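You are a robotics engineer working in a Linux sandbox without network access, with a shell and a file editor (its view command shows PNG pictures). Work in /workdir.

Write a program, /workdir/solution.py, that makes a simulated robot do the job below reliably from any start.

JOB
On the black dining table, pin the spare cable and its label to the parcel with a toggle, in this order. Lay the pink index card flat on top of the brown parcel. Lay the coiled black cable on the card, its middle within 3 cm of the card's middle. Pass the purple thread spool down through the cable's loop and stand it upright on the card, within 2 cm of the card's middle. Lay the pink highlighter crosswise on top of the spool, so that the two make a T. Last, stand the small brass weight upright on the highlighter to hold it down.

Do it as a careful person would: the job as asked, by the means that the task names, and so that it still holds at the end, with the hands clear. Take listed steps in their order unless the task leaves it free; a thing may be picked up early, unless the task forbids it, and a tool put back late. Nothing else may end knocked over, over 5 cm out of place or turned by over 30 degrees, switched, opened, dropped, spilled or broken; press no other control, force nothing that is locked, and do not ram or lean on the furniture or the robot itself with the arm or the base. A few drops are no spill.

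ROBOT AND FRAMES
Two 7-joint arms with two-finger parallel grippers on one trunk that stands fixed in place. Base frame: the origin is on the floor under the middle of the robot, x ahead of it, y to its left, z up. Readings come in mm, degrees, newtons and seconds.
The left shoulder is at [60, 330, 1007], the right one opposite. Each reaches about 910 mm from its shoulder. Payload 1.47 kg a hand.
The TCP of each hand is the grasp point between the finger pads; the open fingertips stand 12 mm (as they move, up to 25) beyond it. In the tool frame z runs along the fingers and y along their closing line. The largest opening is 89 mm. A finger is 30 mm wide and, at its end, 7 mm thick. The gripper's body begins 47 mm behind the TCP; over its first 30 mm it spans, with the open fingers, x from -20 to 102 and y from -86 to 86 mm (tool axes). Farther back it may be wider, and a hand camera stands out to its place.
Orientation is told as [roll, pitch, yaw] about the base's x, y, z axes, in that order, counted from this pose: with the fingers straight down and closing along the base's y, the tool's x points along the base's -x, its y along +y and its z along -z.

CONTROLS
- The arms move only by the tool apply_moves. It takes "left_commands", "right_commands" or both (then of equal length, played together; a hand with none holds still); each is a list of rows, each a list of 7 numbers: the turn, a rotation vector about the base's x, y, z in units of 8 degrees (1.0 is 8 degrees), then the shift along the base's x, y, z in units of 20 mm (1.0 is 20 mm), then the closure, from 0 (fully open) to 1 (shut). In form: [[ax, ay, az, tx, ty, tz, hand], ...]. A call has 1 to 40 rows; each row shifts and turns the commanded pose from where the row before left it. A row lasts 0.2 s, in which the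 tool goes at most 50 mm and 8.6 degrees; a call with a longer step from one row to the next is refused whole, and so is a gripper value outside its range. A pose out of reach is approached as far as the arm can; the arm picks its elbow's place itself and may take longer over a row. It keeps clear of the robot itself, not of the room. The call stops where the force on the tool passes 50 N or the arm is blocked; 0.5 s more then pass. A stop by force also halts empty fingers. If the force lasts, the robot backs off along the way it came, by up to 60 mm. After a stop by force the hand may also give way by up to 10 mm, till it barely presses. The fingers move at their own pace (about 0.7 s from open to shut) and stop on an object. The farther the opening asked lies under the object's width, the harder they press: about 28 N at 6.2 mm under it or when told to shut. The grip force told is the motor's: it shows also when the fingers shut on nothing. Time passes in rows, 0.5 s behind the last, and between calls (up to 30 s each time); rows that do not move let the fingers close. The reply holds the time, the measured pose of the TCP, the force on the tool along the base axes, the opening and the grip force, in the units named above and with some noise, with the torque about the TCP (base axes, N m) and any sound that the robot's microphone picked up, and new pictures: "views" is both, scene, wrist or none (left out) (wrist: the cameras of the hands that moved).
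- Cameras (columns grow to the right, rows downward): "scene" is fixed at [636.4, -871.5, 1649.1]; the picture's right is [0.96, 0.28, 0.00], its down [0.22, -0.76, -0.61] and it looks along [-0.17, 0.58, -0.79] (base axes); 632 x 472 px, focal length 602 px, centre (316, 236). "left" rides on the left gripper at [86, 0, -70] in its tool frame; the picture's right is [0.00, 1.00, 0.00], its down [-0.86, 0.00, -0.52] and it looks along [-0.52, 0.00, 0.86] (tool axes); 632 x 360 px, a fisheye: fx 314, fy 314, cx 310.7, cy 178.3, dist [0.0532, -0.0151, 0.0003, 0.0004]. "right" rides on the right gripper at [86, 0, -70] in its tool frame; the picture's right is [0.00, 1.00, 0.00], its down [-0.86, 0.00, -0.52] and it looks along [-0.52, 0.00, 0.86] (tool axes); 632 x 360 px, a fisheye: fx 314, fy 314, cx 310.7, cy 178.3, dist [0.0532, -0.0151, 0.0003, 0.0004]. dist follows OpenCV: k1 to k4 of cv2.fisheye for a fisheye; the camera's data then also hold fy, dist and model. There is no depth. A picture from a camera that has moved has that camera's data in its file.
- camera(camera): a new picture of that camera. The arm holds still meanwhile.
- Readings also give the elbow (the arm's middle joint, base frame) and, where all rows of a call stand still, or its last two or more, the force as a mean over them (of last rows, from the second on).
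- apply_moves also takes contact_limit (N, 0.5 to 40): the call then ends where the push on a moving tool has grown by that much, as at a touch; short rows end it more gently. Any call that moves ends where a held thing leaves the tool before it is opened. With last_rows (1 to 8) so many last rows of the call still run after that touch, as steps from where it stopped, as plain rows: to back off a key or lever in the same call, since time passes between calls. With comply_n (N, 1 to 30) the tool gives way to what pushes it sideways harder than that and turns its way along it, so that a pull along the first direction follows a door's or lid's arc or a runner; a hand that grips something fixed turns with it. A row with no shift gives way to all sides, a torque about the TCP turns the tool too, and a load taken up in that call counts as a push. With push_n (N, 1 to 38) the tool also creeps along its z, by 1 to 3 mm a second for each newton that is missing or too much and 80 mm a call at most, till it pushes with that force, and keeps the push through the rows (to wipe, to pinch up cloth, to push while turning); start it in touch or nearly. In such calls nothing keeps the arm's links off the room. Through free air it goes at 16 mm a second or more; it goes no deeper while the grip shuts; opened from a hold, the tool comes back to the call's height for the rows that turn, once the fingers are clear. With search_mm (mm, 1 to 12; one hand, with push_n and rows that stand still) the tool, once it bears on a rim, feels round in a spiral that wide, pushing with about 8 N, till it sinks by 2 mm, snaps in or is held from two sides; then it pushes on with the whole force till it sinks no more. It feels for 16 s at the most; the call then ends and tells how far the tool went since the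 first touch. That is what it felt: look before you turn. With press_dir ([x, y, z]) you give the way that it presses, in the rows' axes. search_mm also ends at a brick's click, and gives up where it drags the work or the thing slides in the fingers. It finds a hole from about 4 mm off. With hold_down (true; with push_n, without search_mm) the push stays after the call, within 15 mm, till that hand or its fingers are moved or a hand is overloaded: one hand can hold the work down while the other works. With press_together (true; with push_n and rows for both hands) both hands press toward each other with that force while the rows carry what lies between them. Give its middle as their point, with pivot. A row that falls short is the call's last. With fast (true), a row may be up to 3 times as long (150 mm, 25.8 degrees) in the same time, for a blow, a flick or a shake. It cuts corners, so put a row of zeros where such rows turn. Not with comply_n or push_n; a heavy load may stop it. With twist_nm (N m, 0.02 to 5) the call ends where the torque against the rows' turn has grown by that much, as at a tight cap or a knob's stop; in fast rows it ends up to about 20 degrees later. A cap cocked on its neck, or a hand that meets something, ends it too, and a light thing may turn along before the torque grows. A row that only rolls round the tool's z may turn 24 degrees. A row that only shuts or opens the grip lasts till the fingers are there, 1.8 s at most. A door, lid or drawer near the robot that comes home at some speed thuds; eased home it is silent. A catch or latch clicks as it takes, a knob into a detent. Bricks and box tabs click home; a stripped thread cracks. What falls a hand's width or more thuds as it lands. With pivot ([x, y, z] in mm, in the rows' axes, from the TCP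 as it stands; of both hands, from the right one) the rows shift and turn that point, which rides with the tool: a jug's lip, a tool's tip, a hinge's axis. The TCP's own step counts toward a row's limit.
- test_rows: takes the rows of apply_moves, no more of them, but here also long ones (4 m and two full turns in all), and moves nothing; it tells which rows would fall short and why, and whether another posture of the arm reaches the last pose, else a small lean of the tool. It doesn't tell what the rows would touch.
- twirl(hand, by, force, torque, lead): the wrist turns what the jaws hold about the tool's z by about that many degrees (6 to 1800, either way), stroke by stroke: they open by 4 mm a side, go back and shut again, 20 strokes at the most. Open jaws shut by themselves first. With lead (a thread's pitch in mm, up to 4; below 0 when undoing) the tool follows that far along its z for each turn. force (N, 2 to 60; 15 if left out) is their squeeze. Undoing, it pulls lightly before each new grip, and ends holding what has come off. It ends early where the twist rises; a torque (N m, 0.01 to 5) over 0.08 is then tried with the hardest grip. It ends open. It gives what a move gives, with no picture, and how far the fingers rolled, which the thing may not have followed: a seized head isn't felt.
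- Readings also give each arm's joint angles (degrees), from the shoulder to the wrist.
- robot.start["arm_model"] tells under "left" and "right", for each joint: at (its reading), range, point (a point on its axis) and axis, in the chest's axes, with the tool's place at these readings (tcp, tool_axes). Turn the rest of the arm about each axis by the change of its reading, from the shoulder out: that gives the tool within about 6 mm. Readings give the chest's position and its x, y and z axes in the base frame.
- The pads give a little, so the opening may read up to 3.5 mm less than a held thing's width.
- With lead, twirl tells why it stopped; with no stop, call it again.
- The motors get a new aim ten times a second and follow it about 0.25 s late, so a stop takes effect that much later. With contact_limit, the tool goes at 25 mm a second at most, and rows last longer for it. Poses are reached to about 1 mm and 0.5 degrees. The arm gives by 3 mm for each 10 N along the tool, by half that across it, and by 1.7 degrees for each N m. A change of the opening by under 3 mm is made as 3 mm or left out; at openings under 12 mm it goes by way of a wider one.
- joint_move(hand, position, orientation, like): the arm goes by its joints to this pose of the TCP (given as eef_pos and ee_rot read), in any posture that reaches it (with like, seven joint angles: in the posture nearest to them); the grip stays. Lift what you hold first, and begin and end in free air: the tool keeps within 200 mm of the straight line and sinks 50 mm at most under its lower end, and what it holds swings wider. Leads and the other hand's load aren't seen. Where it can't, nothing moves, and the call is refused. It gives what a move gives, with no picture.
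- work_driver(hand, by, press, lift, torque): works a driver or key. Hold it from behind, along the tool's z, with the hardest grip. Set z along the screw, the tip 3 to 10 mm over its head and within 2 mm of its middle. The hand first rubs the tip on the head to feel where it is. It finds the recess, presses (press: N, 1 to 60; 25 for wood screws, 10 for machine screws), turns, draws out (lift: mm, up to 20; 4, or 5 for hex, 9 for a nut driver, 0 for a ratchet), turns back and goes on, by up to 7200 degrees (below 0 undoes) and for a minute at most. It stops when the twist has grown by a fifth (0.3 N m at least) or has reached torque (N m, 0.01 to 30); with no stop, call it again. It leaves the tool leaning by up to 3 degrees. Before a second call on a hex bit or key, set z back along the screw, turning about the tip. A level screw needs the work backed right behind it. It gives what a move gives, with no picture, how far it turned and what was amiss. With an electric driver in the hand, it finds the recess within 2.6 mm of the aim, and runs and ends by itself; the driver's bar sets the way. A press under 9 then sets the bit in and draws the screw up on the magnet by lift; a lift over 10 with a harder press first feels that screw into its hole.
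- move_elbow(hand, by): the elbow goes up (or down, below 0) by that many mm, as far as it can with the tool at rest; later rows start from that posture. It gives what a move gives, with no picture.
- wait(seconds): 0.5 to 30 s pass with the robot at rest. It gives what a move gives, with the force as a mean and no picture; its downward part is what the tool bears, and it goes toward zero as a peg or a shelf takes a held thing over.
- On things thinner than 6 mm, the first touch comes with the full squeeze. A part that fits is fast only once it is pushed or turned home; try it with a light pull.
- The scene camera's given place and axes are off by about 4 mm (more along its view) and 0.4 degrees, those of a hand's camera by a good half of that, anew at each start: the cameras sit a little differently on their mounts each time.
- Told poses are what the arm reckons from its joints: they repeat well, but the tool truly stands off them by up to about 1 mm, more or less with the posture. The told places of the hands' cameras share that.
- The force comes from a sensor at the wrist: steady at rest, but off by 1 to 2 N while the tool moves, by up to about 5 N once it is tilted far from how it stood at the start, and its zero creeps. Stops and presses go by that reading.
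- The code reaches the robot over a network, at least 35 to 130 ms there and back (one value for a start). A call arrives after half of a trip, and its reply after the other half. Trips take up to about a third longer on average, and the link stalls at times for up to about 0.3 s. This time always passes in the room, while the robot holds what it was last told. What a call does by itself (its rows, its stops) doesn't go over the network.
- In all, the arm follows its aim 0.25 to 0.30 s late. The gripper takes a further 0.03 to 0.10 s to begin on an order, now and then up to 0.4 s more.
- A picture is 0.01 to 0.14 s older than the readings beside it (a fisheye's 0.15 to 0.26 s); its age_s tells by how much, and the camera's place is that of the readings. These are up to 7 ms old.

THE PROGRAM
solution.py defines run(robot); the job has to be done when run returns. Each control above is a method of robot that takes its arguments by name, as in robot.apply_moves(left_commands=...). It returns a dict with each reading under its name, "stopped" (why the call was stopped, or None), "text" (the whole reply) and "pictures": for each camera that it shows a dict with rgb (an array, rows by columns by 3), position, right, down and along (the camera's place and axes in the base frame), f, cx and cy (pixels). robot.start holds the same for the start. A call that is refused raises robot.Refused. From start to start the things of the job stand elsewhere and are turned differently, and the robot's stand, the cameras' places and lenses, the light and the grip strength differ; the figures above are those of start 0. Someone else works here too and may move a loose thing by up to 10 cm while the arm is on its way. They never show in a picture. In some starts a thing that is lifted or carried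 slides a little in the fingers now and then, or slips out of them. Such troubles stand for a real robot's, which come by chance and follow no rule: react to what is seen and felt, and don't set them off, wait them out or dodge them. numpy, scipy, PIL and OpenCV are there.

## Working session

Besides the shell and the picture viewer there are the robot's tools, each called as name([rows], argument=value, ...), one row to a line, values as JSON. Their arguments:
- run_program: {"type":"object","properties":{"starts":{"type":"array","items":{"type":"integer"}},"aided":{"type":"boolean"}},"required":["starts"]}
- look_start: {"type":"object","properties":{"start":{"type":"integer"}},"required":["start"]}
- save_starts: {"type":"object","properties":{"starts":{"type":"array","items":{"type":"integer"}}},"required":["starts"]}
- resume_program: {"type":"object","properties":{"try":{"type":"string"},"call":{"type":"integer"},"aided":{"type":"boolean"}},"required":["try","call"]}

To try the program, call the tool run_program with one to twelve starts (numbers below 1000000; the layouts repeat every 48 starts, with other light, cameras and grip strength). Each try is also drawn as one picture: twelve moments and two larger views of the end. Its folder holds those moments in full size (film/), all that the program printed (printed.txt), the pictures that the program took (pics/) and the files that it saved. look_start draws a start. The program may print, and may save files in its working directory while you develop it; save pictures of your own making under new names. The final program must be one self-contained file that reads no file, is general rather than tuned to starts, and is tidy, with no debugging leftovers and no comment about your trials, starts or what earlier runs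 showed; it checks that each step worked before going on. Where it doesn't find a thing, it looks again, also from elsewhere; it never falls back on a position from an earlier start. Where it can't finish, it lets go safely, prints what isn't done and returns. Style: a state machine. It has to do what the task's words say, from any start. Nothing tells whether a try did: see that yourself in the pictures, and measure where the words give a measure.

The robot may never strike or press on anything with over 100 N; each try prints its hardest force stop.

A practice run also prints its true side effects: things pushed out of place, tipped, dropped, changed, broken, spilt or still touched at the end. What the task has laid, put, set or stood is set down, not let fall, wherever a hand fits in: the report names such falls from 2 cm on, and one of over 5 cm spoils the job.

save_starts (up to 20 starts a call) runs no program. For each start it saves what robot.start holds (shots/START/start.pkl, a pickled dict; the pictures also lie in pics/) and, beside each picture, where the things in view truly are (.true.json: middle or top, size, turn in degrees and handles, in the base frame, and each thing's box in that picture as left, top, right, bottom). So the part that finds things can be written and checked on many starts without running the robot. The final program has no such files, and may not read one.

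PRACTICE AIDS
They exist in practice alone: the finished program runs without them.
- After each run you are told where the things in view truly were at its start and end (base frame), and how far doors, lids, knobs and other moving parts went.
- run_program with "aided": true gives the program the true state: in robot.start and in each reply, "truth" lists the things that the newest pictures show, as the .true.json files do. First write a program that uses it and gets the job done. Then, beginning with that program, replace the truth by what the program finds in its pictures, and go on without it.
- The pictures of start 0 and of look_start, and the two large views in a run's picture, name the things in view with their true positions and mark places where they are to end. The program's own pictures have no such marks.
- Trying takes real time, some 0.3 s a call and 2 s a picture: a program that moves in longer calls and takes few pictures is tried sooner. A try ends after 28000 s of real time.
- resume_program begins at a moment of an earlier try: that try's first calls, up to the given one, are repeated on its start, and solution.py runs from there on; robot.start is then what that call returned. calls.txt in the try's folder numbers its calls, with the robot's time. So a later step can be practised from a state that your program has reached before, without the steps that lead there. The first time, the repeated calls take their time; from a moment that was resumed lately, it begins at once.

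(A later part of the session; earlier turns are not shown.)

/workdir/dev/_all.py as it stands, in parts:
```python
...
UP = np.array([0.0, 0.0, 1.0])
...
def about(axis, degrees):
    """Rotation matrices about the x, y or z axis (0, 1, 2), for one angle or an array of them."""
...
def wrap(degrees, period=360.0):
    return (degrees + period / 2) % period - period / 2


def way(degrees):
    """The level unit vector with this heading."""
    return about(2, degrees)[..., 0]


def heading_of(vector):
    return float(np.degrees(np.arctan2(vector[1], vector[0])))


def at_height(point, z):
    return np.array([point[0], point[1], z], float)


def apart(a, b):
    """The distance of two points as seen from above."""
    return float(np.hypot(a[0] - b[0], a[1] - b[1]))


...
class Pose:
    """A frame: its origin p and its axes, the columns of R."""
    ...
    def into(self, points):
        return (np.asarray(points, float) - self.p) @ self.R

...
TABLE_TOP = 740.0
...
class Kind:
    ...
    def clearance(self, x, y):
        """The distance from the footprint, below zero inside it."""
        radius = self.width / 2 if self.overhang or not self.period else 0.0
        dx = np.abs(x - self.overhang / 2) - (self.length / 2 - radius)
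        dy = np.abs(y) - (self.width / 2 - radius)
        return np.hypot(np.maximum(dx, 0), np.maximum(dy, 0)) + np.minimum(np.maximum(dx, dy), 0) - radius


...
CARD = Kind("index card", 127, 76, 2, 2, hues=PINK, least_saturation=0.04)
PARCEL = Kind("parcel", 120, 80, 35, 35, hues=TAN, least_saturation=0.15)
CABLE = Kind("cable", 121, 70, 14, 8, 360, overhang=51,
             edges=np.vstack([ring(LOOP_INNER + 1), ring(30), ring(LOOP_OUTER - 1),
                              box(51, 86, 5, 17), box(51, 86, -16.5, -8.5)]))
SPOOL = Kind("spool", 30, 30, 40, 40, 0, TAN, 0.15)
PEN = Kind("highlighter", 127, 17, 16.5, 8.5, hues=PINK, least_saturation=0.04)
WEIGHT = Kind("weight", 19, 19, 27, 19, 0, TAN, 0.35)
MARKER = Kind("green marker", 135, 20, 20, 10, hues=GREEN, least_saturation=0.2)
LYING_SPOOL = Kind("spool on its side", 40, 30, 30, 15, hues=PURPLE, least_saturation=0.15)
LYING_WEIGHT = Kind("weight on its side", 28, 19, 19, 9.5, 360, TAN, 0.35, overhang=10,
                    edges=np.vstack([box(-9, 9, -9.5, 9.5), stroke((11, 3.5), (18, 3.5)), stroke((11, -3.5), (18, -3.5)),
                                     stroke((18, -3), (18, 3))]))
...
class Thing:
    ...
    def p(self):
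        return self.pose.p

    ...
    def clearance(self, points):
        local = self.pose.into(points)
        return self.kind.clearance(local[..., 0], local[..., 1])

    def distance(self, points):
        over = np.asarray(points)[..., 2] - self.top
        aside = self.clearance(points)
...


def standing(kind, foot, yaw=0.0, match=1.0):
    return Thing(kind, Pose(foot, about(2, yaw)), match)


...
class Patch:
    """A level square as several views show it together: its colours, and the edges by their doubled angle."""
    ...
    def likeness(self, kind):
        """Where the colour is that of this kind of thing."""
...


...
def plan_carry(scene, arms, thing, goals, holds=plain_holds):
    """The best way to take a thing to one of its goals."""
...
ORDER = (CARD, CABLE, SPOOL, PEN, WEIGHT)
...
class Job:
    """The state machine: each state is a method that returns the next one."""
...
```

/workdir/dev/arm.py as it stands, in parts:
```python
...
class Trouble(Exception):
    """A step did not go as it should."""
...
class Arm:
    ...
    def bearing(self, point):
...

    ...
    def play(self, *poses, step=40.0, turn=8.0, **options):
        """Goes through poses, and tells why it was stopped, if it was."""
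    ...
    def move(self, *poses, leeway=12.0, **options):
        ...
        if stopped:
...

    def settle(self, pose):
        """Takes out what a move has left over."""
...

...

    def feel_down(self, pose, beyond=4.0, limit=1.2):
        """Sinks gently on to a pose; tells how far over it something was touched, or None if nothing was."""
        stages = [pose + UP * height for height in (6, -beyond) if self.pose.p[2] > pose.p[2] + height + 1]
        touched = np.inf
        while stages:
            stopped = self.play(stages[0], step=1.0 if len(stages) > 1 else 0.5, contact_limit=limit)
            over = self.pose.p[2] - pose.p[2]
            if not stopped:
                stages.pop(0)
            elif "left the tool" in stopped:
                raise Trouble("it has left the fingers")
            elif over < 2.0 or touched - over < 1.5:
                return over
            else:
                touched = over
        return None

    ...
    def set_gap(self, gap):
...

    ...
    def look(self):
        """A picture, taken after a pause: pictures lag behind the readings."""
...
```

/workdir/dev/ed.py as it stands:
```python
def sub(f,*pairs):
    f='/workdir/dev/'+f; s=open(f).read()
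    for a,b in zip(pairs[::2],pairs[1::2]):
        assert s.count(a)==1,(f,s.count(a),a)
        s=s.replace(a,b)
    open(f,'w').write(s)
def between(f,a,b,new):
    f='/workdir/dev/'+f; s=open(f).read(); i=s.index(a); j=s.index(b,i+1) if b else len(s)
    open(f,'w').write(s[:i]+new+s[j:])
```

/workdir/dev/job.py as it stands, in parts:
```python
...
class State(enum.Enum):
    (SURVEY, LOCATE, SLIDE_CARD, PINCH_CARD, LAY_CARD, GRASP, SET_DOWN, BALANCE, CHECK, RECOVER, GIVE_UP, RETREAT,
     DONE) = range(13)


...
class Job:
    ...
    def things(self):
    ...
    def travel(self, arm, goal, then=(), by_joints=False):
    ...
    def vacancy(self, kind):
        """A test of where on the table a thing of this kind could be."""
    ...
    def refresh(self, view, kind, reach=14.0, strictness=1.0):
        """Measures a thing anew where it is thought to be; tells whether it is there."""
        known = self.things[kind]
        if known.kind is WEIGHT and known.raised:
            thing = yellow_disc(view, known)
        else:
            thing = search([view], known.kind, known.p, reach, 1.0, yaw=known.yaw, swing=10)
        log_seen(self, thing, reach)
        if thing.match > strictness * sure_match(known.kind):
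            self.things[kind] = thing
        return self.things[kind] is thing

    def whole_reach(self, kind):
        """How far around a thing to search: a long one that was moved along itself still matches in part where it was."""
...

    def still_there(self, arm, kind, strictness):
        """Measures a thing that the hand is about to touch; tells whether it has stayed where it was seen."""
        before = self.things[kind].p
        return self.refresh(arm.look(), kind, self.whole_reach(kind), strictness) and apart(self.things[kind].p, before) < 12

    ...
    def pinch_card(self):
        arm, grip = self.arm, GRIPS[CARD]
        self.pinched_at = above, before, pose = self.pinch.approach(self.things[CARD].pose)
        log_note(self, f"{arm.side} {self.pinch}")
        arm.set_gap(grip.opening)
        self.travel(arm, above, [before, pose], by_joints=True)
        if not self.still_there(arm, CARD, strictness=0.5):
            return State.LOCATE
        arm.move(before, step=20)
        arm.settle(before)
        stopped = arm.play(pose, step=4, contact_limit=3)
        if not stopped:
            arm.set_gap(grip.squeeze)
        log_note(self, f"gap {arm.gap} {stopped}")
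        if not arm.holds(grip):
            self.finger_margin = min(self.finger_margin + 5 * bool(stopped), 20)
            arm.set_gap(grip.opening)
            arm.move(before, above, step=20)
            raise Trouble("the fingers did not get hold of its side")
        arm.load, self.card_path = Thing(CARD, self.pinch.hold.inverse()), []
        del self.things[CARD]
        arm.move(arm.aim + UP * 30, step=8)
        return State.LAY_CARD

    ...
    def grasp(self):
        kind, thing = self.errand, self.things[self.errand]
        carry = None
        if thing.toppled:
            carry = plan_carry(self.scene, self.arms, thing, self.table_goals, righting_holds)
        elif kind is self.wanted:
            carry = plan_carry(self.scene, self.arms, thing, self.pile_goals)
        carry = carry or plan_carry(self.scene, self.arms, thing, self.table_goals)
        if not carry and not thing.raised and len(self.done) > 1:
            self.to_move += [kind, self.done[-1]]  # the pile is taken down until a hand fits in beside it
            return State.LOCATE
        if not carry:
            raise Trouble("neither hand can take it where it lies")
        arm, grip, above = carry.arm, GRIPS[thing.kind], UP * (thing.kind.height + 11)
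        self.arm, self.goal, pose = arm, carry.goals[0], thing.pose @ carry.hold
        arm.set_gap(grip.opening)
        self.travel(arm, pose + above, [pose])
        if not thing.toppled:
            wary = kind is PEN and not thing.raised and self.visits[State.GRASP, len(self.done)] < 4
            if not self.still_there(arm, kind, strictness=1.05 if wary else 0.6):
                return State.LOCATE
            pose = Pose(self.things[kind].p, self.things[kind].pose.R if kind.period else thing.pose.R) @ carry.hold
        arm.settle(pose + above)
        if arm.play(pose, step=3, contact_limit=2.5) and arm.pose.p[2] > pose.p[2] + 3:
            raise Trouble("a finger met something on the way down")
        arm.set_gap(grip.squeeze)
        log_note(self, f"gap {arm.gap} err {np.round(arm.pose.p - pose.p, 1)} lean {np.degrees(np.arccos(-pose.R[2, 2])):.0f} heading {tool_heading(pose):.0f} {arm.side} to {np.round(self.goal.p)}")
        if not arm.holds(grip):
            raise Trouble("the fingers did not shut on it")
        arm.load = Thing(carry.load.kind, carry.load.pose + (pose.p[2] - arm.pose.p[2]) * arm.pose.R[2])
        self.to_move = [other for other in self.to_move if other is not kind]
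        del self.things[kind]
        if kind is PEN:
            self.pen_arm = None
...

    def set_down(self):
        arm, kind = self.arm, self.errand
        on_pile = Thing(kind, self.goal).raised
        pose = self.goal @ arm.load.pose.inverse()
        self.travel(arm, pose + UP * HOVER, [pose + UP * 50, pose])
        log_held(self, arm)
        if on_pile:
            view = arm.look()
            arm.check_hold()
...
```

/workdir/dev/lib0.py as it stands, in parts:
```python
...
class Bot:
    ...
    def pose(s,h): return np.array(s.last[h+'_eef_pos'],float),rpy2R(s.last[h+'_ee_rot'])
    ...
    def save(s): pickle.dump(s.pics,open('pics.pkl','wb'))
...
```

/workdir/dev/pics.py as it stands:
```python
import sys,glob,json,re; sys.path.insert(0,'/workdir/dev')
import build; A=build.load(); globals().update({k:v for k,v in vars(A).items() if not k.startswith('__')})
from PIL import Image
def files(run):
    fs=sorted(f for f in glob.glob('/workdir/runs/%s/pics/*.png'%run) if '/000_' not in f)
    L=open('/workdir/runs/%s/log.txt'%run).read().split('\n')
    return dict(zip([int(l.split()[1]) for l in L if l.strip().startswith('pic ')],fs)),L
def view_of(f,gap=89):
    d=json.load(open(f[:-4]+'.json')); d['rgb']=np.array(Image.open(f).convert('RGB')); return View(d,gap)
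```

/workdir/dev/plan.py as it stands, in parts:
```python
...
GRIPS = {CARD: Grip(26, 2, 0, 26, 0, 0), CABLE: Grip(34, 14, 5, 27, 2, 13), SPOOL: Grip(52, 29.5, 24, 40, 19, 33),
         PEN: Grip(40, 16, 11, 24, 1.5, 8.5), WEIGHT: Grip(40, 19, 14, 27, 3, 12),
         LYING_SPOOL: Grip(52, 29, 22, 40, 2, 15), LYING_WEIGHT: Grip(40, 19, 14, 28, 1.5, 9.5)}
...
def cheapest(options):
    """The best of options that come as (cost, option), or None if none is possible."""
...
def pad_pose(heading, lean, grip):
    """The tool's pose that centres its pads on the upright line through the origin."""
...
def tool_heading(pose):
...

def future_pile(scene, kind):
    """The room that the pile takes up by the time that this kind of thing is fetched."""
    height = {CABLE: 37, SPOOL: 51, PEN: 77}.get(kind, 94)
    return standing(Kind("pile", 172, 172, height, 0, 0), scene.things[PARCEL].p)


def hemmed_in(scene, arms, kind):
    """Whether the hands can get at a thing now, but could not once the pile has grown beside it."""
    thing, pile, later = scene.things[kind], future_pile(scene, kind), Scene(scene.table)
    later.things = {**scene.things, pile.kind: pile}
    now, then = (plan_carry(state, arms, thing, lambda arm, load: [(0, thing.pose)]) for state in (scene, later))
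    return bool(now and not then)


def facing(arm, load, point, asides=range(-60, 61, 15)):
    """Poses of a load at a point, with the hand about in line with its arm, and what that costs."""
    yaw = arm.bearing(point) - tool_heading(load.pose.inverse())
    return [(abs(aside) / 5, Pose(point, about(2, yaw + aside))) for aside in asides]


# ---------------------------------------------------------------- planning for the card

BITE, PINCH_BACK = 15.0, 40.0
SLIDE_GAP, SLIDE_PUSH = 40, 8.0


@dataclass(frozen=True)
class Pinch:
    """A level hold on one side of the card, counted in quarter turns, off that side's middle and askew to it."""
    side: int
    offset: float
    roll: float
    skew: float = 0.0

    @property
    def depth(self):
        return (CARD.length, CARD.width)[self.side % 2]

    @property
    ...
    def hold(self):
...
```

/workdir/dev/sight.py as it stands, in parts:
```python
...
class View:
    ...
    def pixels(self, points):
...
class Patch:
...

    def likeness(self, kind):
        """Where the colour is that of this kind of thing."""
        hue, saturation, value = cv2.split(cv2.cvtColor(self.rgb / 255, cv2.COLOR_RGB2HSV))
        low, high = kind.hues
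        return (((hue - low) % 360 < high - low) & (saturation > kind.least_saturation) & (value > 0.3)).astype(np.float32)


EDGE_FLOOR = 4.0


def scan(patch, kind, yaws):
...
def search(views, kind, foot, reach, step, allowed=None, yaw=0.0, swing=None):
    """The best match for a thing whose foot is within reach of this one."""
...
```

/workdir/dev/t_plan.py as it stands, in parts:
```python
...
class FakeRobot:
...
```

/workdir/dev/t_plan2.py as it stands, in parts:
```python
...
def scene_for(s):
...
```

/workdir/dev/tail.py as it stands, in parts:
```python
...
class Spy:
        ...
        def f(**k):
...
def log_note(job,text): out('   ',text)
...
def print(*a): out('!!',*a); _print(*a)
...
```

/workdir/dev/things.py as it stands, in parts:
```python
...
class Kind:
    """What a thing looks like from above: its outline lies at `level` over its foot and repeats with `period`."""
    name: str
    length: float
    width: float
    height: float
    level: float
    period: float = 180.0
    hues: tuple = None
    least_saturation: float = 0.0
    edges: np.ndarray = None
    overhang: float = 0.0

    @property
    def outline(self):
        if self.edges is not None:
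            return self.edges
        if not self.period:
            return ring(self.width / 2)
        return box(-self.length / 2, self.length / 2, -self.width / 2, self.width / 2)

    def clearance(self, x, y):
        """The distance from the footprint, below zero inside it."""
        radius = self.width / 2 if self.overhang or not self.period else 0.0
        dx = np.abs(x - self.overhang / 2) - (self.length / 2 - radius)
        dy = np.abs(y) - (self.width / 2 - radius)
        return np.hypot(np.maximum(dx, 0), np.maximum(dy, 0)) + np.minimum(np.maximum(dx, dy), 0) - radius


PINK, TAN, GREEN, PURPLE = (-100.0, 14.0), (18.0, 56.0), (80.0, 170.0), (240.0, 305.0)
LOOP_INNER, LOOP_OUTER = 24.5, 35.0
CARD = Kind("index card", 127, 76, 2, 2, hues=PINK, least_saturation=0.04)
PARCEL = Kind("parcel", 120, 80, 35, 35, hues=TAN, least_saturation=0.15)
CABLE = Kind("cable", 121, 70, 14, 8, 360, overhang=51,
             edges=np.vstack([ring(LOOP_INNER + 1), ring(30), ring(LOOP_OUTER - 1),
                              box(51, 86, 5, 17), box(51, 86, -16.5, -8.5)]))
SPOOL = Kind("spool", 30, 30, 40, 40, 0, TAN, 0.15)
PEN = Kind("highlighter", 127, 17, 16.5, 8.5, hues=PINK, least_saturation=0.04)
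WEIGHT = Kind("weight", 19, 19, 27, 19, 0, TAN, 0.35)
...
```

View /workdir/view/a.png

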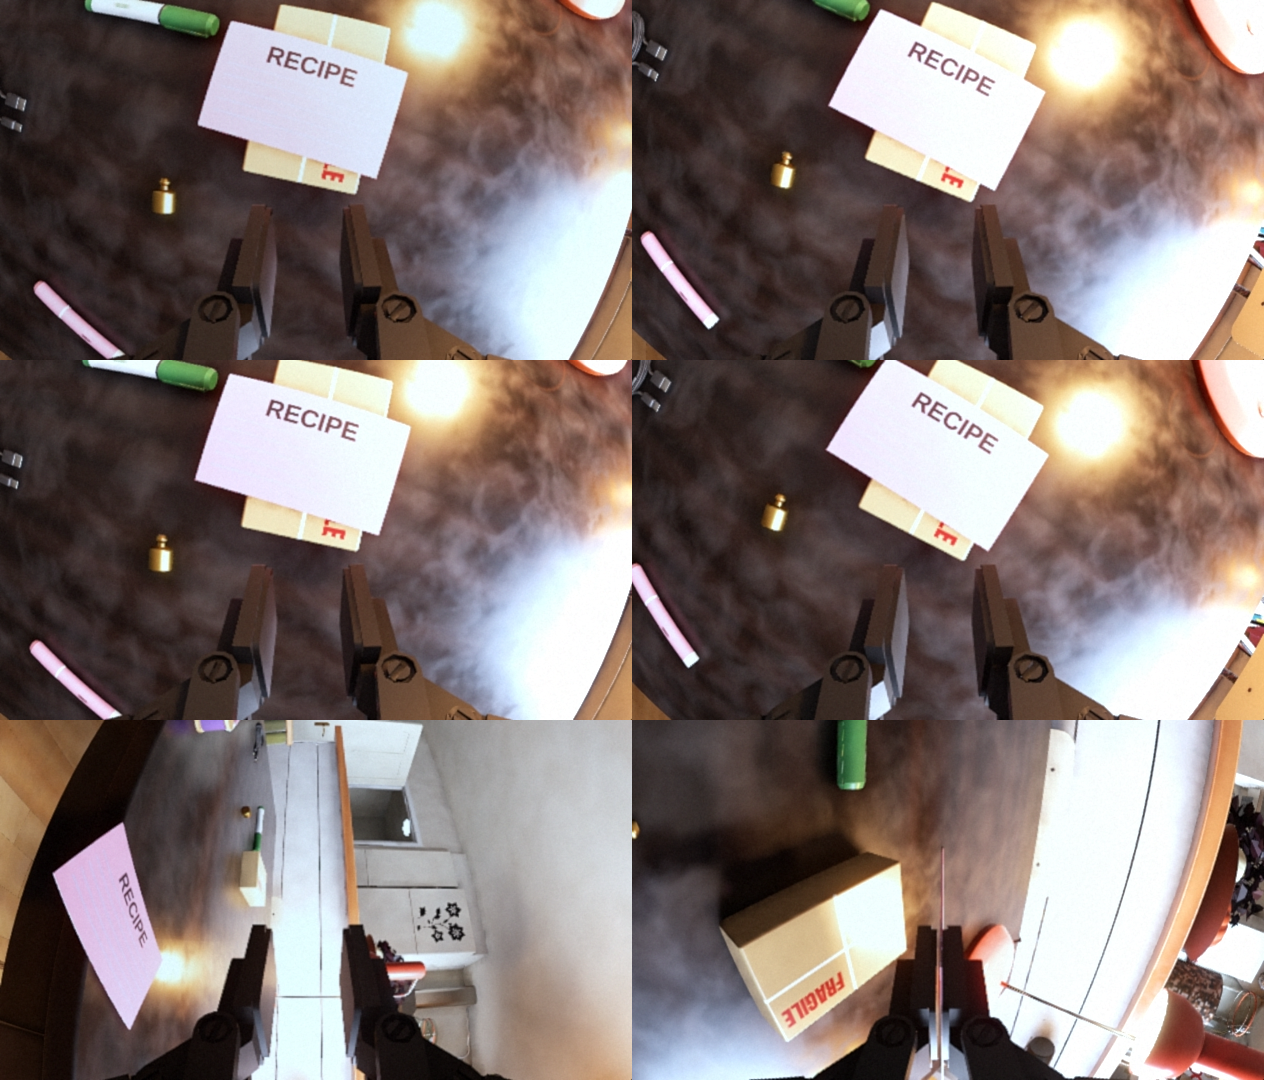

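```bash
cd /workdir/dev; cat > t_col.py <<'E'
from pics import *
from multiprocessing import Pool
import pickle
K={'index card':CARD,'parcel':PARCEL,'spool':SPOOL,'highlighter':PEN,'weight':WEIGHT,'green marker':MARKER}
def one(d):
    run=d.split('/')[-1]; F,L=files(run); res=[]; st=None
    for i,l in enumerate(L):
        if re.match(r'[A-Z_]+ ',l): st,er=l.split()[:2]
        if l.strip().startswith('pic '): last=int(l.split()[1])
        m=re.match(r'\s+seen (index card|parcel|spool|highlighter|weight) r(\d+) m(\S+) \[(.*?)\] (\S+) err \[(.*?)\]',l)
        if m and last in F and st!='LAY_CARD':
            k=K[m[1]]; p=np.array(m[4].split(),float); err=np.array(m[6].split(),float)
            if np.hypot(*err)>6: continue
            v=view_of(F[last],40); th=standing(k,p,float(m[5]))
            P=Patch([v],p+UP*k.level,k.length/2+10,1.0)
            ins=(th.clearance(P.grid)<-2)&(P.rgb.sum(-1)>1)
            if ins.sum()<20: continue
            rgb=P.rgb[ins]
            res.append((run,last,st,m[1],p[2]>750,float(m[3]),P.likeness(k)[ins].mean(),rgb[::max(1,len(rgb)//300)].astype(np.uint8)))
    return res
if __name__=='__main__':
    R=sum(Pool(2).map(one,sorted(glob.glob('/workdir/runs/03[456]*')+glob.glob('/workdir/runs/02[36]*'))),[])
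    pickle.dump(R,open('/tmp/col.pkl','wb'))
    for n in K:
        rs=sorted((r for r in R if r[3]==n),key=lambda r:r[6])
        if not rs: continue
        print(n,len(rs),np.round(np.percentile([r[6] for r in rs],[0,1,5,25,50]),2))
        for r in rs[:9]:
            c=np.median(r[7],0); print('  ',r[:6],round(float(r[6]),2),c,np.round(cv2.cvtColor(np.float32([[c/255]]),cv2.COLOR_RGB2HSV)[0,0],2))
E
time python3 t_col.py
```

```text
index card 586 [0.12 0.51 0.58 0.73 0.98]
   ('036_start28', 166, 'CHECK', 'index card', np.True_, 0.34) 0.12 [219. 218. 239.] [2.4286e+02 9.0000e-02 9.4000e-01]
   ('036_start28', 178, 'CHECK', 'index card', np.True_, 0.33) 0.13 [244. 246. 254.] [2.28e+02 4.00e-02 1.00e+00]
   ('036_start28', 170, 'CHECK', 'index card', np.True_, 0.38) 0.14 [250. 252. 254.] [2.1e+02 2.0e-02 1.0e+00]
   ('036_start28', 174, 'CHECK', 'index card', np.True_, 0.49) 0.2 [240. 239. 254.] [2.44e+02 6.00e-02 1.00e+00]
   ('035_start47', 309, 'CHECK', 'index card', np.True_, 0.54) 0.51 [103.  70.  80.] [3.4182e+02 3.2000e-01 4.0000e-01]
   ('035_start47', 353, 'CHECK', 'index card', np.True_, 0.53) 0.51 [101.5  62.5  72.5] [344.62   0.38   0.4 ]
   ('036_start5', 144, 'CHECK', 'index card', np.True_, 0.67) 0.52 [141.5  82.5  88. ] [354.41   0.42   0.55]
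   ('035_start47', 741, 'CHECK', 'index card', np.True_, 0.54) 0.52 [95.5 63.  71. ] [3.4523e+02 3.4000e-01 3.7000e-01]
   ('035_start47', 569, 'CHECK', 'index card', np.True_, 0.55) 0.52 [99. 63. 71.] [346.67   0.36   0.39]
parcel 95 [0.24 0.24 0.25 0.32 0.87]
   ('034_start23', 169, 'LOCATE', 'parcel', np.False_, 0.31) 0.24 [107.5  66.   60. ] [7.58 0.44 0.42]
   ('034_start23', 239, 'LOCATE', 'parcel', np.False_, 0.31) 0.24 [112.   67.5  62. ] [6.6  0.45 0.44]
   ('034_start23', 229, 'LOCATE', 'parcel', np.False_, 0.31) 0.24 [109.5  68.   60. ] [9.7  0.45 0.43]
   ('034_start23', 279, 'LOCATE', 'parcel', np.False_, 0.31) 0.24 [110.   67.5  59.5] [9.5  0.46 0.43]
   ('034_start23', 157, 'LOCATE', 'parcel', np.False_, 0.34) 0.24 [118.5  70.   62.5] [8.04 0.47 0.46]
   ('034_start23', 259, 'LOCATE', 'parcel', np.False_, 0.32) 0.25 [122.5  74.   65.5] [8.95 0.47 0.48]
   ('034_start23', 179, 'LOCATE', 'parcel', np.False_, 0.33) 0.25 [122.   73.   66.5] [7.03 0.45 0.48]
   ('034_start23', 249, 'LOCATE', 'parcel', np.False_, 0.33) 0.25 [121.5  73.5  66. ] [8.11 0.46 0.48]
   ('034_start23', 269, 'LOCATE', 'parcel', np.False_, 0.33) 0.25 [125.   76.   67.5] [8.87 0.46 0.49]
spool 270 [0.06 0.18 0.34 0.83 1.  ]
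   ('036_start3', 133, 'LOCATE', 'spool', np.False_, 0.41) 0.06 [254. 253. 225.] [57.93  0.11  1.  ]
   ('036_start3', 133, 'LOCATE', 'spool', np.False_, 0.5) 0.06 [254. 253. 225.] [57.93  0.11  1.  ]
   ('034_start32', 183, 'CHECK', 'spool', np.True_, 0.22) 0.16 [221. 136. 140.] [357.18   0.38   0.87]
   ('035_start38', 159, 'CHECK', 'spool', np.True_, 0.61) 0.18 [254. 253. 218.] [58.33  0.14  1.  ]
   ('035_start38', 137, 'GRASP', 'spool', np.False_, 0.71) 0.2 [254. 246. 219.] [46.29  0.14  1.  ]
   ('035_start43', 228, 'CHECK', 'spool', np.True_, 0.23) 0.21 [247. 181. 172.] [7.2  0.3  0.97]
   ('035_start45', 193, 'CHECK', 'spool', np.True_, 0.28) 0.23 [227. 139. 134.] [3.23 0.41 0.89]
   ('035_start45', 193, 'CHECK', 'spool', np.True_, 0.28) 0.23 [227. 139. 134.] [3.23 0.41 0.89]
   ('035_start39', 234, 'CHECK', 'spool', np.True_, 0.23) 0.24 [238. 171. 165.] [4.93 0.31 0.93]
highlighter 254 [0.36 0.43 0.58 0.77 0.93]
   ('036_start13', 324, 'CHECK', 'highlighter', np.True_, 0.53) 0.36 [254. 232. 243.] [3.3e+02 9.0e-02 1.0e+00]
   ('026_start14', 221, 'CHECK', 'highlighter', np.True_, 0.49) 0.36 [254. 233. 232.] [2.73 0.09 1.  ]
   ('036_start13', 271, 'CHECK', 'highlighter', np.True_, 0.64) 0.41 [255. 251. 253.] [3.3e+02 2.0e-02 1.0e+00]
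   ('036_start15', 269, 'CHECK', 'highlighter', np.True_, 0.6) 0.44 [254. 240. 239.] [4.   0.06 1.  ]
   ('036_start13', 242, 'LOCATE', 'highlighter', np.False_, 0.9) 0.45 [255. 248. 254.] [3.0857e+02 3.0000e-02 1.0000e+00]
   ('034_start29', 269, 'CHECK', 'highlighter', np.True_, 0.56) 0.45 [251.  196.  206.5] [3.4855e+02 2.2000e-01 9.8000e-01]
   ('035_start44', 262, 'CHECK', 'highlighter', np.True_, 0.56) 0.47 [251. 199. 206.] [3.5192e+02 2.1000e-01 9.8000e-01]
   ('026_start14', 174, 'CHECK', 'highlighter', np.True_, 0.59) 0.52 [227. 213. 216.] [3.4714e+02 6.0000e-02 8.9000e-01]
   ('023_start0', 349, 'CHECK', 'highlighter', np.True_, 0.6) 0.52 [250.5 189.5 195.5] [3.541e+02 2.400e-01 9.800e-01]
weight 232 [0.45 0.51 0.67 0.82 0.89]
   ('036_start5', 220, 'GRASP', 'weight', np.False_, 0.82) 0.45 [78. 52. 20.] [33.1   0.74  0.31]
   ('026_start18', 308, 'GRASP', 'weight', np.False_, 0.73) 0.47 [73. 46. 15.] [32.07  0.79  0.29]
   ('026_start20', 202, 'GRASP', 'weight', np.False_, 0.77) 0.5 [76. 46. 15.] [30.49  0.8   0.3 ]
   ('034_start33', 317, 'GRASP', 'weight', np.False_, 0.7) 0.54 [87. 48. 15.] [27.5   0.83  0.34]
   ('023_start11', 39, 'GRASP', 'weight', np.False_, 0.72) 0.57 [84. 51. 19.] [29.54  0.77  0.33]
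   ('034_start37', 203, 'GRASP', 'weight', np.False_, 0.76) 0.58 [89. 60. 22.] [34.03  0.75  0.35]
   ('035_start40', 227, 'GRASP', 'weight', np.False_, 0.82) 0.58 [85. 54. 20.] [31.38  0.76  0.33]
   ('026_start20', 244, 'CHECK', 'weight', np.True_, 0.71) 0.59 [78. 48. 16.] [30.97  0.79  0.31]
   ('035_start46', 208, 'GRASP', 'weight', np.False_, 0.8) 0.6 [90. 62. 23.] [34.93  0.74  0.35]
real	0m9.877s
user	0m16.859s
sys	0m0.569s
```

```bash
cd /workdir/dev; cat > /tmp/e.py <<'E'
import sys; sys.path.insert(0,'/workdir/dev')
from ed import *
between('sight.py','    def likeness(self, kind):','EDGE_FLOOR = 4.0','''    def likeness(self, kind):
        """Where the colour is that of this kind of thing; a pale one may also be overexposed to white."""
        hue, saturation, value = cv2.split(cv2.cvtColor(self.rgb / 255, cv2.COLOR_RGB2HSV))
        low, high = kind.hues
        alike = ((hue - low) % 360 < high - low) & (saturation > kind.least_saturation) & (value > 0.3)
        washed_out = (value > 0.85) & (saturation < 0.16) & kind.pale
        return np.maximum(alike, 0.2 * washed_out).astype(np.float32)


''')
sub('things.py','    overhang: float = 0.0\n','    overhang: float = 0.0\n    pale: bool = False\n',
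'CARD = Kind("index card", 127, 76, 2, 2, hues=PINK, least_saturation=0.04)','CARD = Kind("index card", 127, 76, 2, 2, hues=PINK, least_saturation=0.04, pale=True)',
'hues=TAN, least_saturation=0.15)\nCABLE','hues=TAN, least_saturation=0.15, pale=True)\nCABLE',
'0, TAN, 0.15)','0, TAN, 0.15, pale=True)',
'8.5, hues=PINK, least_saturation=0.04)','8.5, hues=PINK, least_saturation=0.04, pale=True)',
'(18.0, 56.0)','(18.0, 62.0)')
E
python3 /tmp/e.py; cat > t_pale.py <<'E'
from pics import *
from multiprocessing import Pool
def one(d):
    run=d.split('/')[-1]; F,L=files(run); res=[]; st=None
    for i,l in enumerate(L):
        if re.match(r'[A-Z_]+ ',l): st,er=l.split()[:2]
        if l.strip().startswith('pic ') and st in('LOCATE','CHECK'):
            last=int(l.split()[1])
            if last not in F or last>300: continue
            v=view_of(F[last],40); ray=v.pose.R[:,2]; c=v.pose.p+ray*(740-v.pose.p[2])/ray[2]
            for k in (SPOOL,PEN):
                a=search([v],k,c,130,1.5); 
                if a.match>0.5:
                    b=search([v],replace(k,pale=False,hues=(18,56) if k is SPOOL else k.hues),a.p,3,1.5,yaw=a.yaw,swing=3)
                    if a.match-b.match>0.1: res.append((run,last,st,k.name,np.round(a.p),round(a.match,2),round(b.match,2),v.pixels(a.p+UP*k.level)))
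    return res
if __name__=='__main__':
    R=sum(Pool(2).map(one,sorted(glob.glob('/workdir/runs/03[56]*'))),[])
    ims=[]
    for r in R:
        print(r[:7]); im=Image.open(files(r[0])[0][r[1]]).convert('RGB'); x,y=r[7]; ims.append(im.crop((int(x)-60,int(y)-60,int(x)+60,int(y)+60)))
    m=Image.new('RGB',(1200,120*(1+len(ims)//10)))
    for i,im in enumerate(ims): m.paste(im,(i%10*120,i//10*120))
    m.save('/workdir/view/a.png')
E
time python3 t_pale.py
```

```text
('035_start23', 249, 'CHECK', 'highlighter', array([901., 136., 740.]), np.float32(0.74), np.float32(0.61))
('035_start38', 159, 'CHECK', 'spool', array([767.,  -4., 740.]), np.float32(0.61), np.float32(0.25))
('036_start3', 133, 'LOCATE', 'spool', array([ 788., -215.,  740.]), np.float32(0.88), np.float32(0.5))
('036_start31', 57, 'CHECK', 'highlighter', array([854.,  95., 740.]), np.float32(0.66), np.float32(0.55))
('036_start31', 222, 'LOCATE', 'highlighter', array([855.,  88., 740.]), np.float32(0.75), np.float32(0.64))
real	1m27.851s
user	2m35.894s
sys	0m1.104s
```

View /workdir/view/a.png

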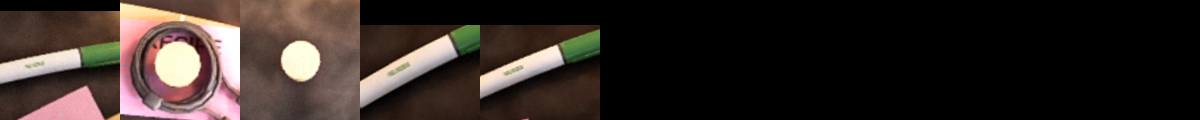

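```bash
cd /workdir/dev; cat > /tmp/e.py <<'E'
import sys; sys.path.insert(0,'/workdir/dev')
from ed import *
between('plan.py','def future_pile(scene, kind):','def future_pile(scene, kind):'[:0] or 'def hemmed_in(','''def future_pile(scene, kind):
    """The room that the pile takes up by the time that this kind of thing is fetched."""
    height = {CABLE: 37, SPOOL: 51, PEN: 77}.get(kind, 94)
    return standing(Kind("pile", 172, 172, height, 0, 0), scene.things[PARCEL].p)


def makeshift_holds(thing):
    """Pinches from any side and off the middle, with little room to spare: their cost, opening and pose."""
    grip = GRIPS[thing.kind]
    for turn, lean in itertools.product(range(0, 360, 15), (10, 25, 40)):
        frame = thing.pose @ Pose(np.zeros(3), about(2, turn))
        hull = frame.into(thing.hull) * [1, 1, 0]
        middle, (length, width, _) = (hull.min(0) + hull.max(0)) / 2, np.ptp(hull, axis=0)
        skew = abs(wrap(turn, 90)) * bool(thing.kind.period)
        for share in (0, -0.5, 0.5, -1, 1) if width < 55 else ():
            along = share * (9 + (length - thing.kind.width) / 2)
            yield 2 * skew + 30 * abs(share), int(width) + 10, frame @ (pad_pose(0, lean, grip) + middle + [along, 0, 0])


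def plan_tug(scene, arms, thing):
    """For a thing that no proper hold fits: an arm, its opening, its pose on the thing, and a shift into the open."""
    others = [other for other in scene.things.values() if other is not thing and other.top > TABLE_TOP + CARD.height]
    exempt = [other.kind for other in scene.things.values() if not any(other is obstacle for obstacle in others)]

    def room(shift):
        return min(other.distance(thing.hull + shift).min() for other in others)

    holds = [(cost + scene.cost(arm, [pose, pose + UP * 50], gap, exempt), arm, gap, pose)
             for cost, gap, pose in makeshift_holds(thing) for arm in arms
             if abs(wrap(tool_heading(pose) - arm.bearing(pose.p))) < 115]
    shifts = [shift for shift in 70 * way(np.arange(0, 360, 20)) if scene.table.clearance(thing.p + shift) < -70
              and all(room(shift * share) > min(room(0), 8) - 1 for share in np.linspace(0.1, 1, 10))]
    return cheapest((cost + scene.cost(arm, [pose + shift * share for share in (0.2, 0.5, 1)], gap, exempt) - 3 * room(shift),
                     (arm, gap, pose, shift))
                    for cost, arm, gap, pose in sorted(holds, key=lambda hold: hold[0])[:8] for shift in shifts)


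''')
sub('plan.py','    return bool(now and not then)','    return not then and bool(now or plan_tug(scene, arms, thing))')
sub('job.py','''    (SURVEY, LOCATE, SLIDE_CARD, PINCH_CARD, LAY_CARD, GRASP, SET_DOWN, BALANCE, CHECK, RECOVER, GIVE_UP, RETREAT,
     DONE) = range(13)''','''    (SURVEY, LOCATE, SLIDE_CARD, PINCH_CARD, LAY_CARD, GRASP, TUG, SET_DOWN, BALANCE, CHECK, RECOVER, GIVE_UP, RETREAT,
     DONE) = range(14)''',
'''        if not carry and not thing.raised and len(self.done) > 1:
            self.to_move += [kind, self.done[-1]]  # the pile is taken down until a hand fits in beside it
            return State.LOCATE
        if not carry:
            raise Trouble("neither hand can take it where it lies")
''','''        if not carry:
            return State.TUG
''',
'''    def set_down(self):''','''    def tug(self):
        """Drags a thing into the open by whatever part of it the fingers get at."""
        kind, thing = self.errand, self.things[self.errand]
        found = not thing.raised and plan_tug(self.scene, self.arms, thing)
        if not found and not thing.raised and len(self.done) > 1:
            self.to_move += [kind, self.done[-1]]  # the pile is taken down until a hand fits in beside it
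            return State.LOCATE
        if not found:
            raise Trouble("neither hand can take it where it lies")
        arm, gap, pose, shift = found
        above = UP * (thing.kind.height + 11)
        log_note(self, f"tug {arm.side} gap {gap} heading {tool_heading(pose):.0f} lean {np.degrees(np.arccos(-pose.R[2, 2])):.0f} {np.round(shift)}")
        arm.set_gap(gap)
        self.travel(arm, pose + above, [pose, pose + shift])
        arm.settle(pose + above)
        arm.reach_down(pose)
        arm.set_gap(GRIPS[thing.kind].squeeze)
        arm.move(pose + UP * 2, pose + UP * 2 + shift, pose + shift, step=6)
        thing.pose += shift
        arm.set_gap(gap)
        arm.move(arm.aim + above, step=8)
        return State.LOCATE

    def set_down(self):''',
'''        if arm.play(pose, step=3, contact_limit=2.5) and arm.pose.p[2] > pose.p[2] + 3:
            raise Trouble("a finger met something on the way down")
''','''        arm.reach_down(pose)
''',
'''            thing = search([view], known.kind, known.p, reach, 1.0, yaw=known.yaw, swing=10)''',
'''            allowed = self.vacancy(kind) if kind is PEN and not known.raised else None  # the marker looks much like it
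            thing = search([view], known.kind, known.p, reach, 1.0, allowed, known.yaw, swing=10)''',
'''    def still_there(self, arm, kind, strictness):''','''    def still_there(self, arm, kind, strictness, leeway=12.0):''',
'''        return self.refresh(arm.look(), kind, self.whole_reach(kind), strictness) and apart(self.things[kind].p, before) < 12''',
'''        seen = self.refresh(arm.look(), kind, self.whole_reach(kind), strictness)
        return seen and apart(self.things[kind].p, before) < leeway''',
'self.still_there(arm, CARD, strictness=0.5):','self.still_there(arm, CARD, strictness=0.5, leeway=22):')
sub('arm.py','''    def feel_down(self,''','''    def reach_down(self, pose):
        """Lowers the open fingers around a thing."""
        if self.play(pose, step=3, contact_limit=2.5) and self.pose.p[2] > pose.p[2] + 3:
            raise Trouble("a finger met something on the way down")

    def feel_down(self,''')
E
python3 /tmp/e.py; cat t_right.py; cat t_plan3.py | head -24
```

```text
from t_plan2 import *
rng=np.random.default_rng(0); res=Counter()
for s in range(0,48,2):
    sc,arms=scene_for(s); job=Job(FakeRobot(s)); job.scene=sc; arms=job.arms
    for kind in (SPOOL,WEIGHT):
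        job.errand=kind; old=sc.things[kind]; txt=''
        for yaw in rng.uniform(0,360,2):
            th=sc.things[kind]=standing(TOPPLED[kind],old.p,yaw)
            for i in range(3):
                c=plan_carry(sc,arms,th,job.table_goals,righting_holds)
                if c: 
                    pk=th.pose@c.hold; pl=c.goals[0]@c.load.pose.inverse()
                    txt+=' %s%.0f>%.0f turn%.0f'%(c.arm.side[0],np.degrees(np.arccos(-pk.R[2,2])),np.degrees(np.arccos(-pl.R[2,2])),np.linalg.norm(pk.turn_to(pl))); res[kind.name,i]+=1; break
                c=plan_carry(sc,arms,th,job.table_goals)
                if not c: txt+=' NONE'; res[kind.name,'none']+=1; break
                th=sc.things[kind]=Thing(th.kind,c.goals[0]); txt+=' relay'
            else: res[kind.name,'loop']+=1
        sc.things[kind]=old
        if s<8 or 'NONE' in txt: print(s,kind.name,txt,flush=True)
print(res)
# offline: whole sequence of plans on every layout
from t_plan2 import *
def sim(s):
    sc,arms=scene_for(s); job=Job(FakeRobot(s)); job.scene=sc; arms=job.arms; txt=''
    def carry(kind,direct=True):
        nonlocal txt
        job.errand=kind
        for i in range(2):
            f=plan_carry(sc,arms,sc.things[kind],job.pile_goals) if direct else None
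            ok=bool(f); f=f or plan_carry(sc,arms,sc.things[kind],job.table_goals)
            if not f: txt+=' %s:NONE'%kind.name[:5]; return False
            arm,hold,goal=f.arm,f.hold,f.goals[0]; pick=sc.things[kind].pose@hold
            txt+=' %s:%s%.0f%s/%.0f'%(kind.name[:3],arm.side[0],np.degrees(np.arccos(-pick.R[2,2])),'' if ok else 'RELAY',sc.room(pick,GRIPS[kind].opening,[kind]))
            sc.things[kind]=Thing(kind,goal)
            if kind is PEN: job.pen_arm,job.pen_hold=arm,hold
            if ok or not direct: return True
        txt+=' STUCK'; return False
    for i in range(12):
        e=job.next_errand()
        if e is not CARD:
            txt+=' EARLY'
            if not carry(e,False): return txt
            continue
        cp=CardPlanner(sc,arms,4.5); ok=cp.pinch_here()
```

```bash
cd /workdir/dev; cat > t_tug.py <<'E'
from t_plan2 import *
import time
from multiprocessing import Pool
def one(s):
    rng=np.random.default_rng(s); res=Counter()
    for kind,guise in ((WEIGHT,LYING_WEIGHT),(WEIGHT,WEIGHT),(SPOOL,LYING_SPOOL),(PEN,PEN)):
      for stage in (0,1):
        sc,arms=scene_for(s); job=Job(FakeRobot(s)); job.scene=sc; arms=job.arms; P=sc.things[PARCEL]; job.errand=kind
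        if stage:
            yaw=P.yaw+rng.choice([0,90]); b=heading_of(P.p)
            for k,z,y in ((CARD,775,yaw),(CABLE,777,b-90),(SPOOL,777,0),(PEN,817,b))[:ORDER.index(kind)]:
                sc.things[k]=standing(k,at_height(P.p,z),y)
        while True:
            th=standing(guise,P.p+np.r_[rng.uniform(-130,130,2),0],rng.uniform(0,360))
            if 0<P.clearance(th.hull).min()<20 and P.clearance(th.p)>0 and all(o.distance(th.hull).min()>1 for k,o in sc.things.items() if k not in(kind,PARCEL)): break
        sc.things[kind]=th; out=''
        for i in range(3):
            c=plan_carry(sc,arms,th,job.table_goals,righting_holds) if th.toppled else None
            c=c or plan_carry(sc,arms,th,job.table_goals)
            if c: out+='carry'; break
            t0=time.time(); f=plan_tug(sc,arms,th); res['time']=max(res['time'],time.time()-t0)
            if not f: out+='NONE'; break
            th.pose+=f[3]; out+='tug>'
        res[guise.name,stage,out]+=1
    return res
if __name__=='__main__':
    R=Pool(2).map(one,range(0,48)); print(max(r.pop('time',0) for r in R)); R=sum(R,Counter())
    for k in sorted(R): print(k,R[k])
E
time python3 t_tug.py
```

```text
0.8601186275482178
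('highlighter', 0, 'NONE') 4
('highlighter', 0, 'carry') 31
('highlighter', 0, 'tug>carry') 12
('highlighter', 0, 'tug>tug>carry') 1
('highlighter', 1, 'NONE') 6
('highlighter', 1, 'carry') 27
('highlighter', 1, 'tug>carry') 13
('highlighter', 1, 'tug>tug>tug>') 2
('spool on its side', 0, 'NONE') 8
('spool on its side', 0, 'carry') 14
('spool on its side', 0, 'tug>carry') 21
('spool on its side', 0, 'tug>tug>tug>') 5
('spool on its side', 1, 'NONE') 13
('spool on its side', 1, 'carry') 16
('spool on its side', 1, 'tug>carry') 18
('spool on its side', 1, 'tug>tug>tug>') 1
('weight', 0, 'NONE') 12
('weight', 0, 'carry') 22
('weight', 0, 'tug>carry') 14
('weight', 1, 'NONE') 26
('weight', 1, 'carry') 10
('weight', 1, 'tug>carry') 12
('weight on its side', 0, 'NONE') 11
('weight on its side', 0, 'carry') 13
('weight on its side', 0, 'tug>carry') 21
('weight on its side', 0, 'tug>tug>tug>') 3
('weight on its side', 1, 'NONE') 13
('weight on its side', 1, 'carry') 11
('weight on its side', 1, 'tug>carry') 23
('weight on its side', 1, 'tug>tug>carry') 1
real	1m7.129s
user	2m8.191s
sys	0m0.349s
```

```bash
cd /workdir/dev; python3 - <<'E'
from ed import *
sub('plan.py','itertools.product(range(0, 360, 15), (10, 25, 40)):','itertools.product(range(0, 360, 15), (-25, -10, 10, 25, 40, 55, 68)):')
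sub('t_tug.py',"if not f: out+='NONE'; break","""if not f:
                out+='NONE'
                if guise is LYING_WEIGHT: print(s,stage,'gap %.0f'%P.clearance(th.hull).min(),'dir %.0f'%heading_of(th.p-P.p),'axis %.0f'%wrap(th.yaw-P.yaw,180),np.round(P.pose.into(th.p)[:2]),'card',np.round(sc.things[CARD].clearance(th.p)),np.round(th.p),sum(np.isfinite(sc.cost(a,[p],g,[guise])) for c,g,p in makeshift_holds(th) for a in arms))
                break""")
E
time python3 t_tug.py
```

```text
0 0 gap 12 dir 65 axis 45 [-5. 66.] card 446.0 [810.  21. 740.] 0
0 1 gap 13 dir 7 axis -43 [77. 55.] card 39.0 [876. -28. 740.] 0
14 0 gap 11 dir -23 axis 59 [-75.  56.] card 305.0 [ 950. -138.  740.] 0
16 1 gap 4 dir 113 axis 81 [-54. -54.] card 16.0 [649. 110. 740.] 1
24 1 gap 2 dir -31 axis -76 [-39. -52.] card 14.0 [824. -16. 740.] 0
25 1 gap 3 dir -154 axis -30 [-18.  55.] card 17.0 [703. -83. 740.] 0
27 0 gap 13 dir -43 axis 22 [ 30. -64.] card 273.0 [856. -54. 740.] 0
28 0 gap 6 dir -31 axis -72 [-68.  53.] card 304.0 [ 893. -117.  740.] 0
38 0 gap 16 dir 36 axis 41 [-29.  70.] card 440.0 [825.  43. 740.] 0
41 0 gap 1 dir 62 axis 17 [-43.  53.] card 440.0 [751.  21. 740.] 0
6 1 gap 2 dir -180 axis -62 [74. 35.] card 36.0 [469. 146. 740.] 64
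11 1 gap 13 dir -6 axis 36 [ 85. -24.] card 22.0 [834.   1. 740.] 0
18 0 gap 8 dir 115 axis -82 [-23.  58.] card 365.0 [762.  11. 740.] 0
19 0 gap 3 dir 8 axis -83 [73. -9.] card 352.0 [881. -43. 740.] 0
19 1 gap 3 dir 70 axis 10 [38. 54.] card 16.0 [831.   9. 740.] 0
20 0 gap 4 dir 29 axis 55 [  6. -60.] card 187.0 [846.  91. 740.] 0
21 1 gap 19 dir 10 axis 75 [-90. -45.] card 52.0 [784. -14. 740.] 0
22 0 gap 5 dir -15 axis 35 [-76.  23.] card 416.0 [894.  44. 740.] 0
22 1 gap 13 dir 50 axis -64 [-61. -68.] card 23.0 [875. 135. 740.] 0
33 1 gap 14 dir -37 axis -8 [-88. -49.] card 50.0 [ 816. -197.  740.] 0
43 0 gap 19 dir 14 axis 63 [91. -6.] card 388.0 [824.  24. 740.] 3
43 1 gap 3 dir -7 axis 9 [ 81. -39.] card 43.0 [825. -11. 740.] 0
45 1 gap 17 dir -56 axis 51 [ 89. -16.] card 51.0 [ 777. -176.  740.] 2
1.413184642791748
('highlighter', 0, 'NONE') 4
('highlighter', 0, 'carry') 31
('highlighter', 0, 'tug>carry') 11
('highlighter', 0, 'tug>tug>carry') 2
('highlighter', 1, 'NONE') 6
('highlighter', 1, 'carry') 27
('highlighter', 1, 'tug>carry') 13
('highlighter', 1, 'tug>tug>tug>') 2
('spool on its side', 0, 'NONE') 7
('spool on its side', 0, 'carry') 14
('spool on its side', 0, 'tug>carry') 21
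('spool on its side', 0, 'tug>tug>tug>') 6
('spool on its side', 1, 'NONE') 13
('spool on its side', 1, 'carry') 16
('spool on its side', 1, 'tug>carry') 18
('spool on its side', 1, 'tug>tug>tug>') 1
('weight', 0, 'NONE') 11
('weight', 0, 'carry') 22
('weight', 0, 'tug>carry') 15
('weight', 1, 'NONE') 23
('weight', 1, 'carry') 10
('weight', 1, 'tug>carry') 15
('weight on its side', 0, 'NONE') 11
('weight on its side', 0, 'carry') 13
('weight on its side', 0, 'tug>carry') 21
('weight on its side', 0, 'tug>tug>tug>') 3
('weight on its side', 1, 'NONE') 12
('weight on its side', 1, 'carry') 11
('weight on its side', 1, 'tug>carry') 24
('weight on its side', 1, 'tug>tug>carry') 1
real	1m42.798s
user	3m17.318s
sys	0m0.303s
```

```bash
cd /workdir/dev; python3 - <<'E'
from ed import *
sub('plan.py','(-25, -10, 10, 25, 40, 55, 68)','(10, 25, 40, 55)')
E
cat > head.py <<'E'
"""Pins the spare cable and its label to the parcel: card, cable, spool, highlighter and weight, one on the other.

The hands' cameras find the things by their outlines and colours. The card is slid over the table's rim, pinched by its
faces and let down on the parcel; the other things are gripped and set down by touch, the weight right over the
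highlighter's axis. After each step the pile is looked at, and what is not in its place is fetched again.
Lengths are in mm and angles in degrees.
"""
E
sed -i 's|    s=.\\n\\n..join(open(D+p+.*|    s="\\n\\n".join(open(D+p+".py").read() for p in PARTS).replace(\x27"""\\n\\n\\nimport\x27,\x27"""\\n\\nimport\x27)|' build.py; cat build.py | head -8; cd ..; python3 dev/build.py tail; head -12 solution.py
```

```text
#!/usr/bin/env python3
import os,sys,re
D='/workdir/dev/'
PARTS=['head','core','things','sight','arm','plan','job']
def source(logs=False):
    s="\n\n".join(open(D+p+".py").read() for p in PARTS).replace('"""\n\n\nimport','"""\n\nimport')
    return s if logs else re.sub(r'(?m)^\s*log(_\w+)?\(.*\n','',s)
def load():
1818 lines
"""Pins the spare cable and its label to the parcel: card, cable, spool, highlighter and weight, one on the other.

The hands' cameras find the things by their outlines and colours. The card is slid over the table's rim, pinched by its
faces and let down on the parcel; the other things are gripped and set down by touch, the weight right over the
highlighter's axis. After each step the pile is looked at, and what is not in its place is fetched again.
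Lengths are in mm and angles in degrees.
"""

import enum
import functools
import itertools
from collections import Counter
```

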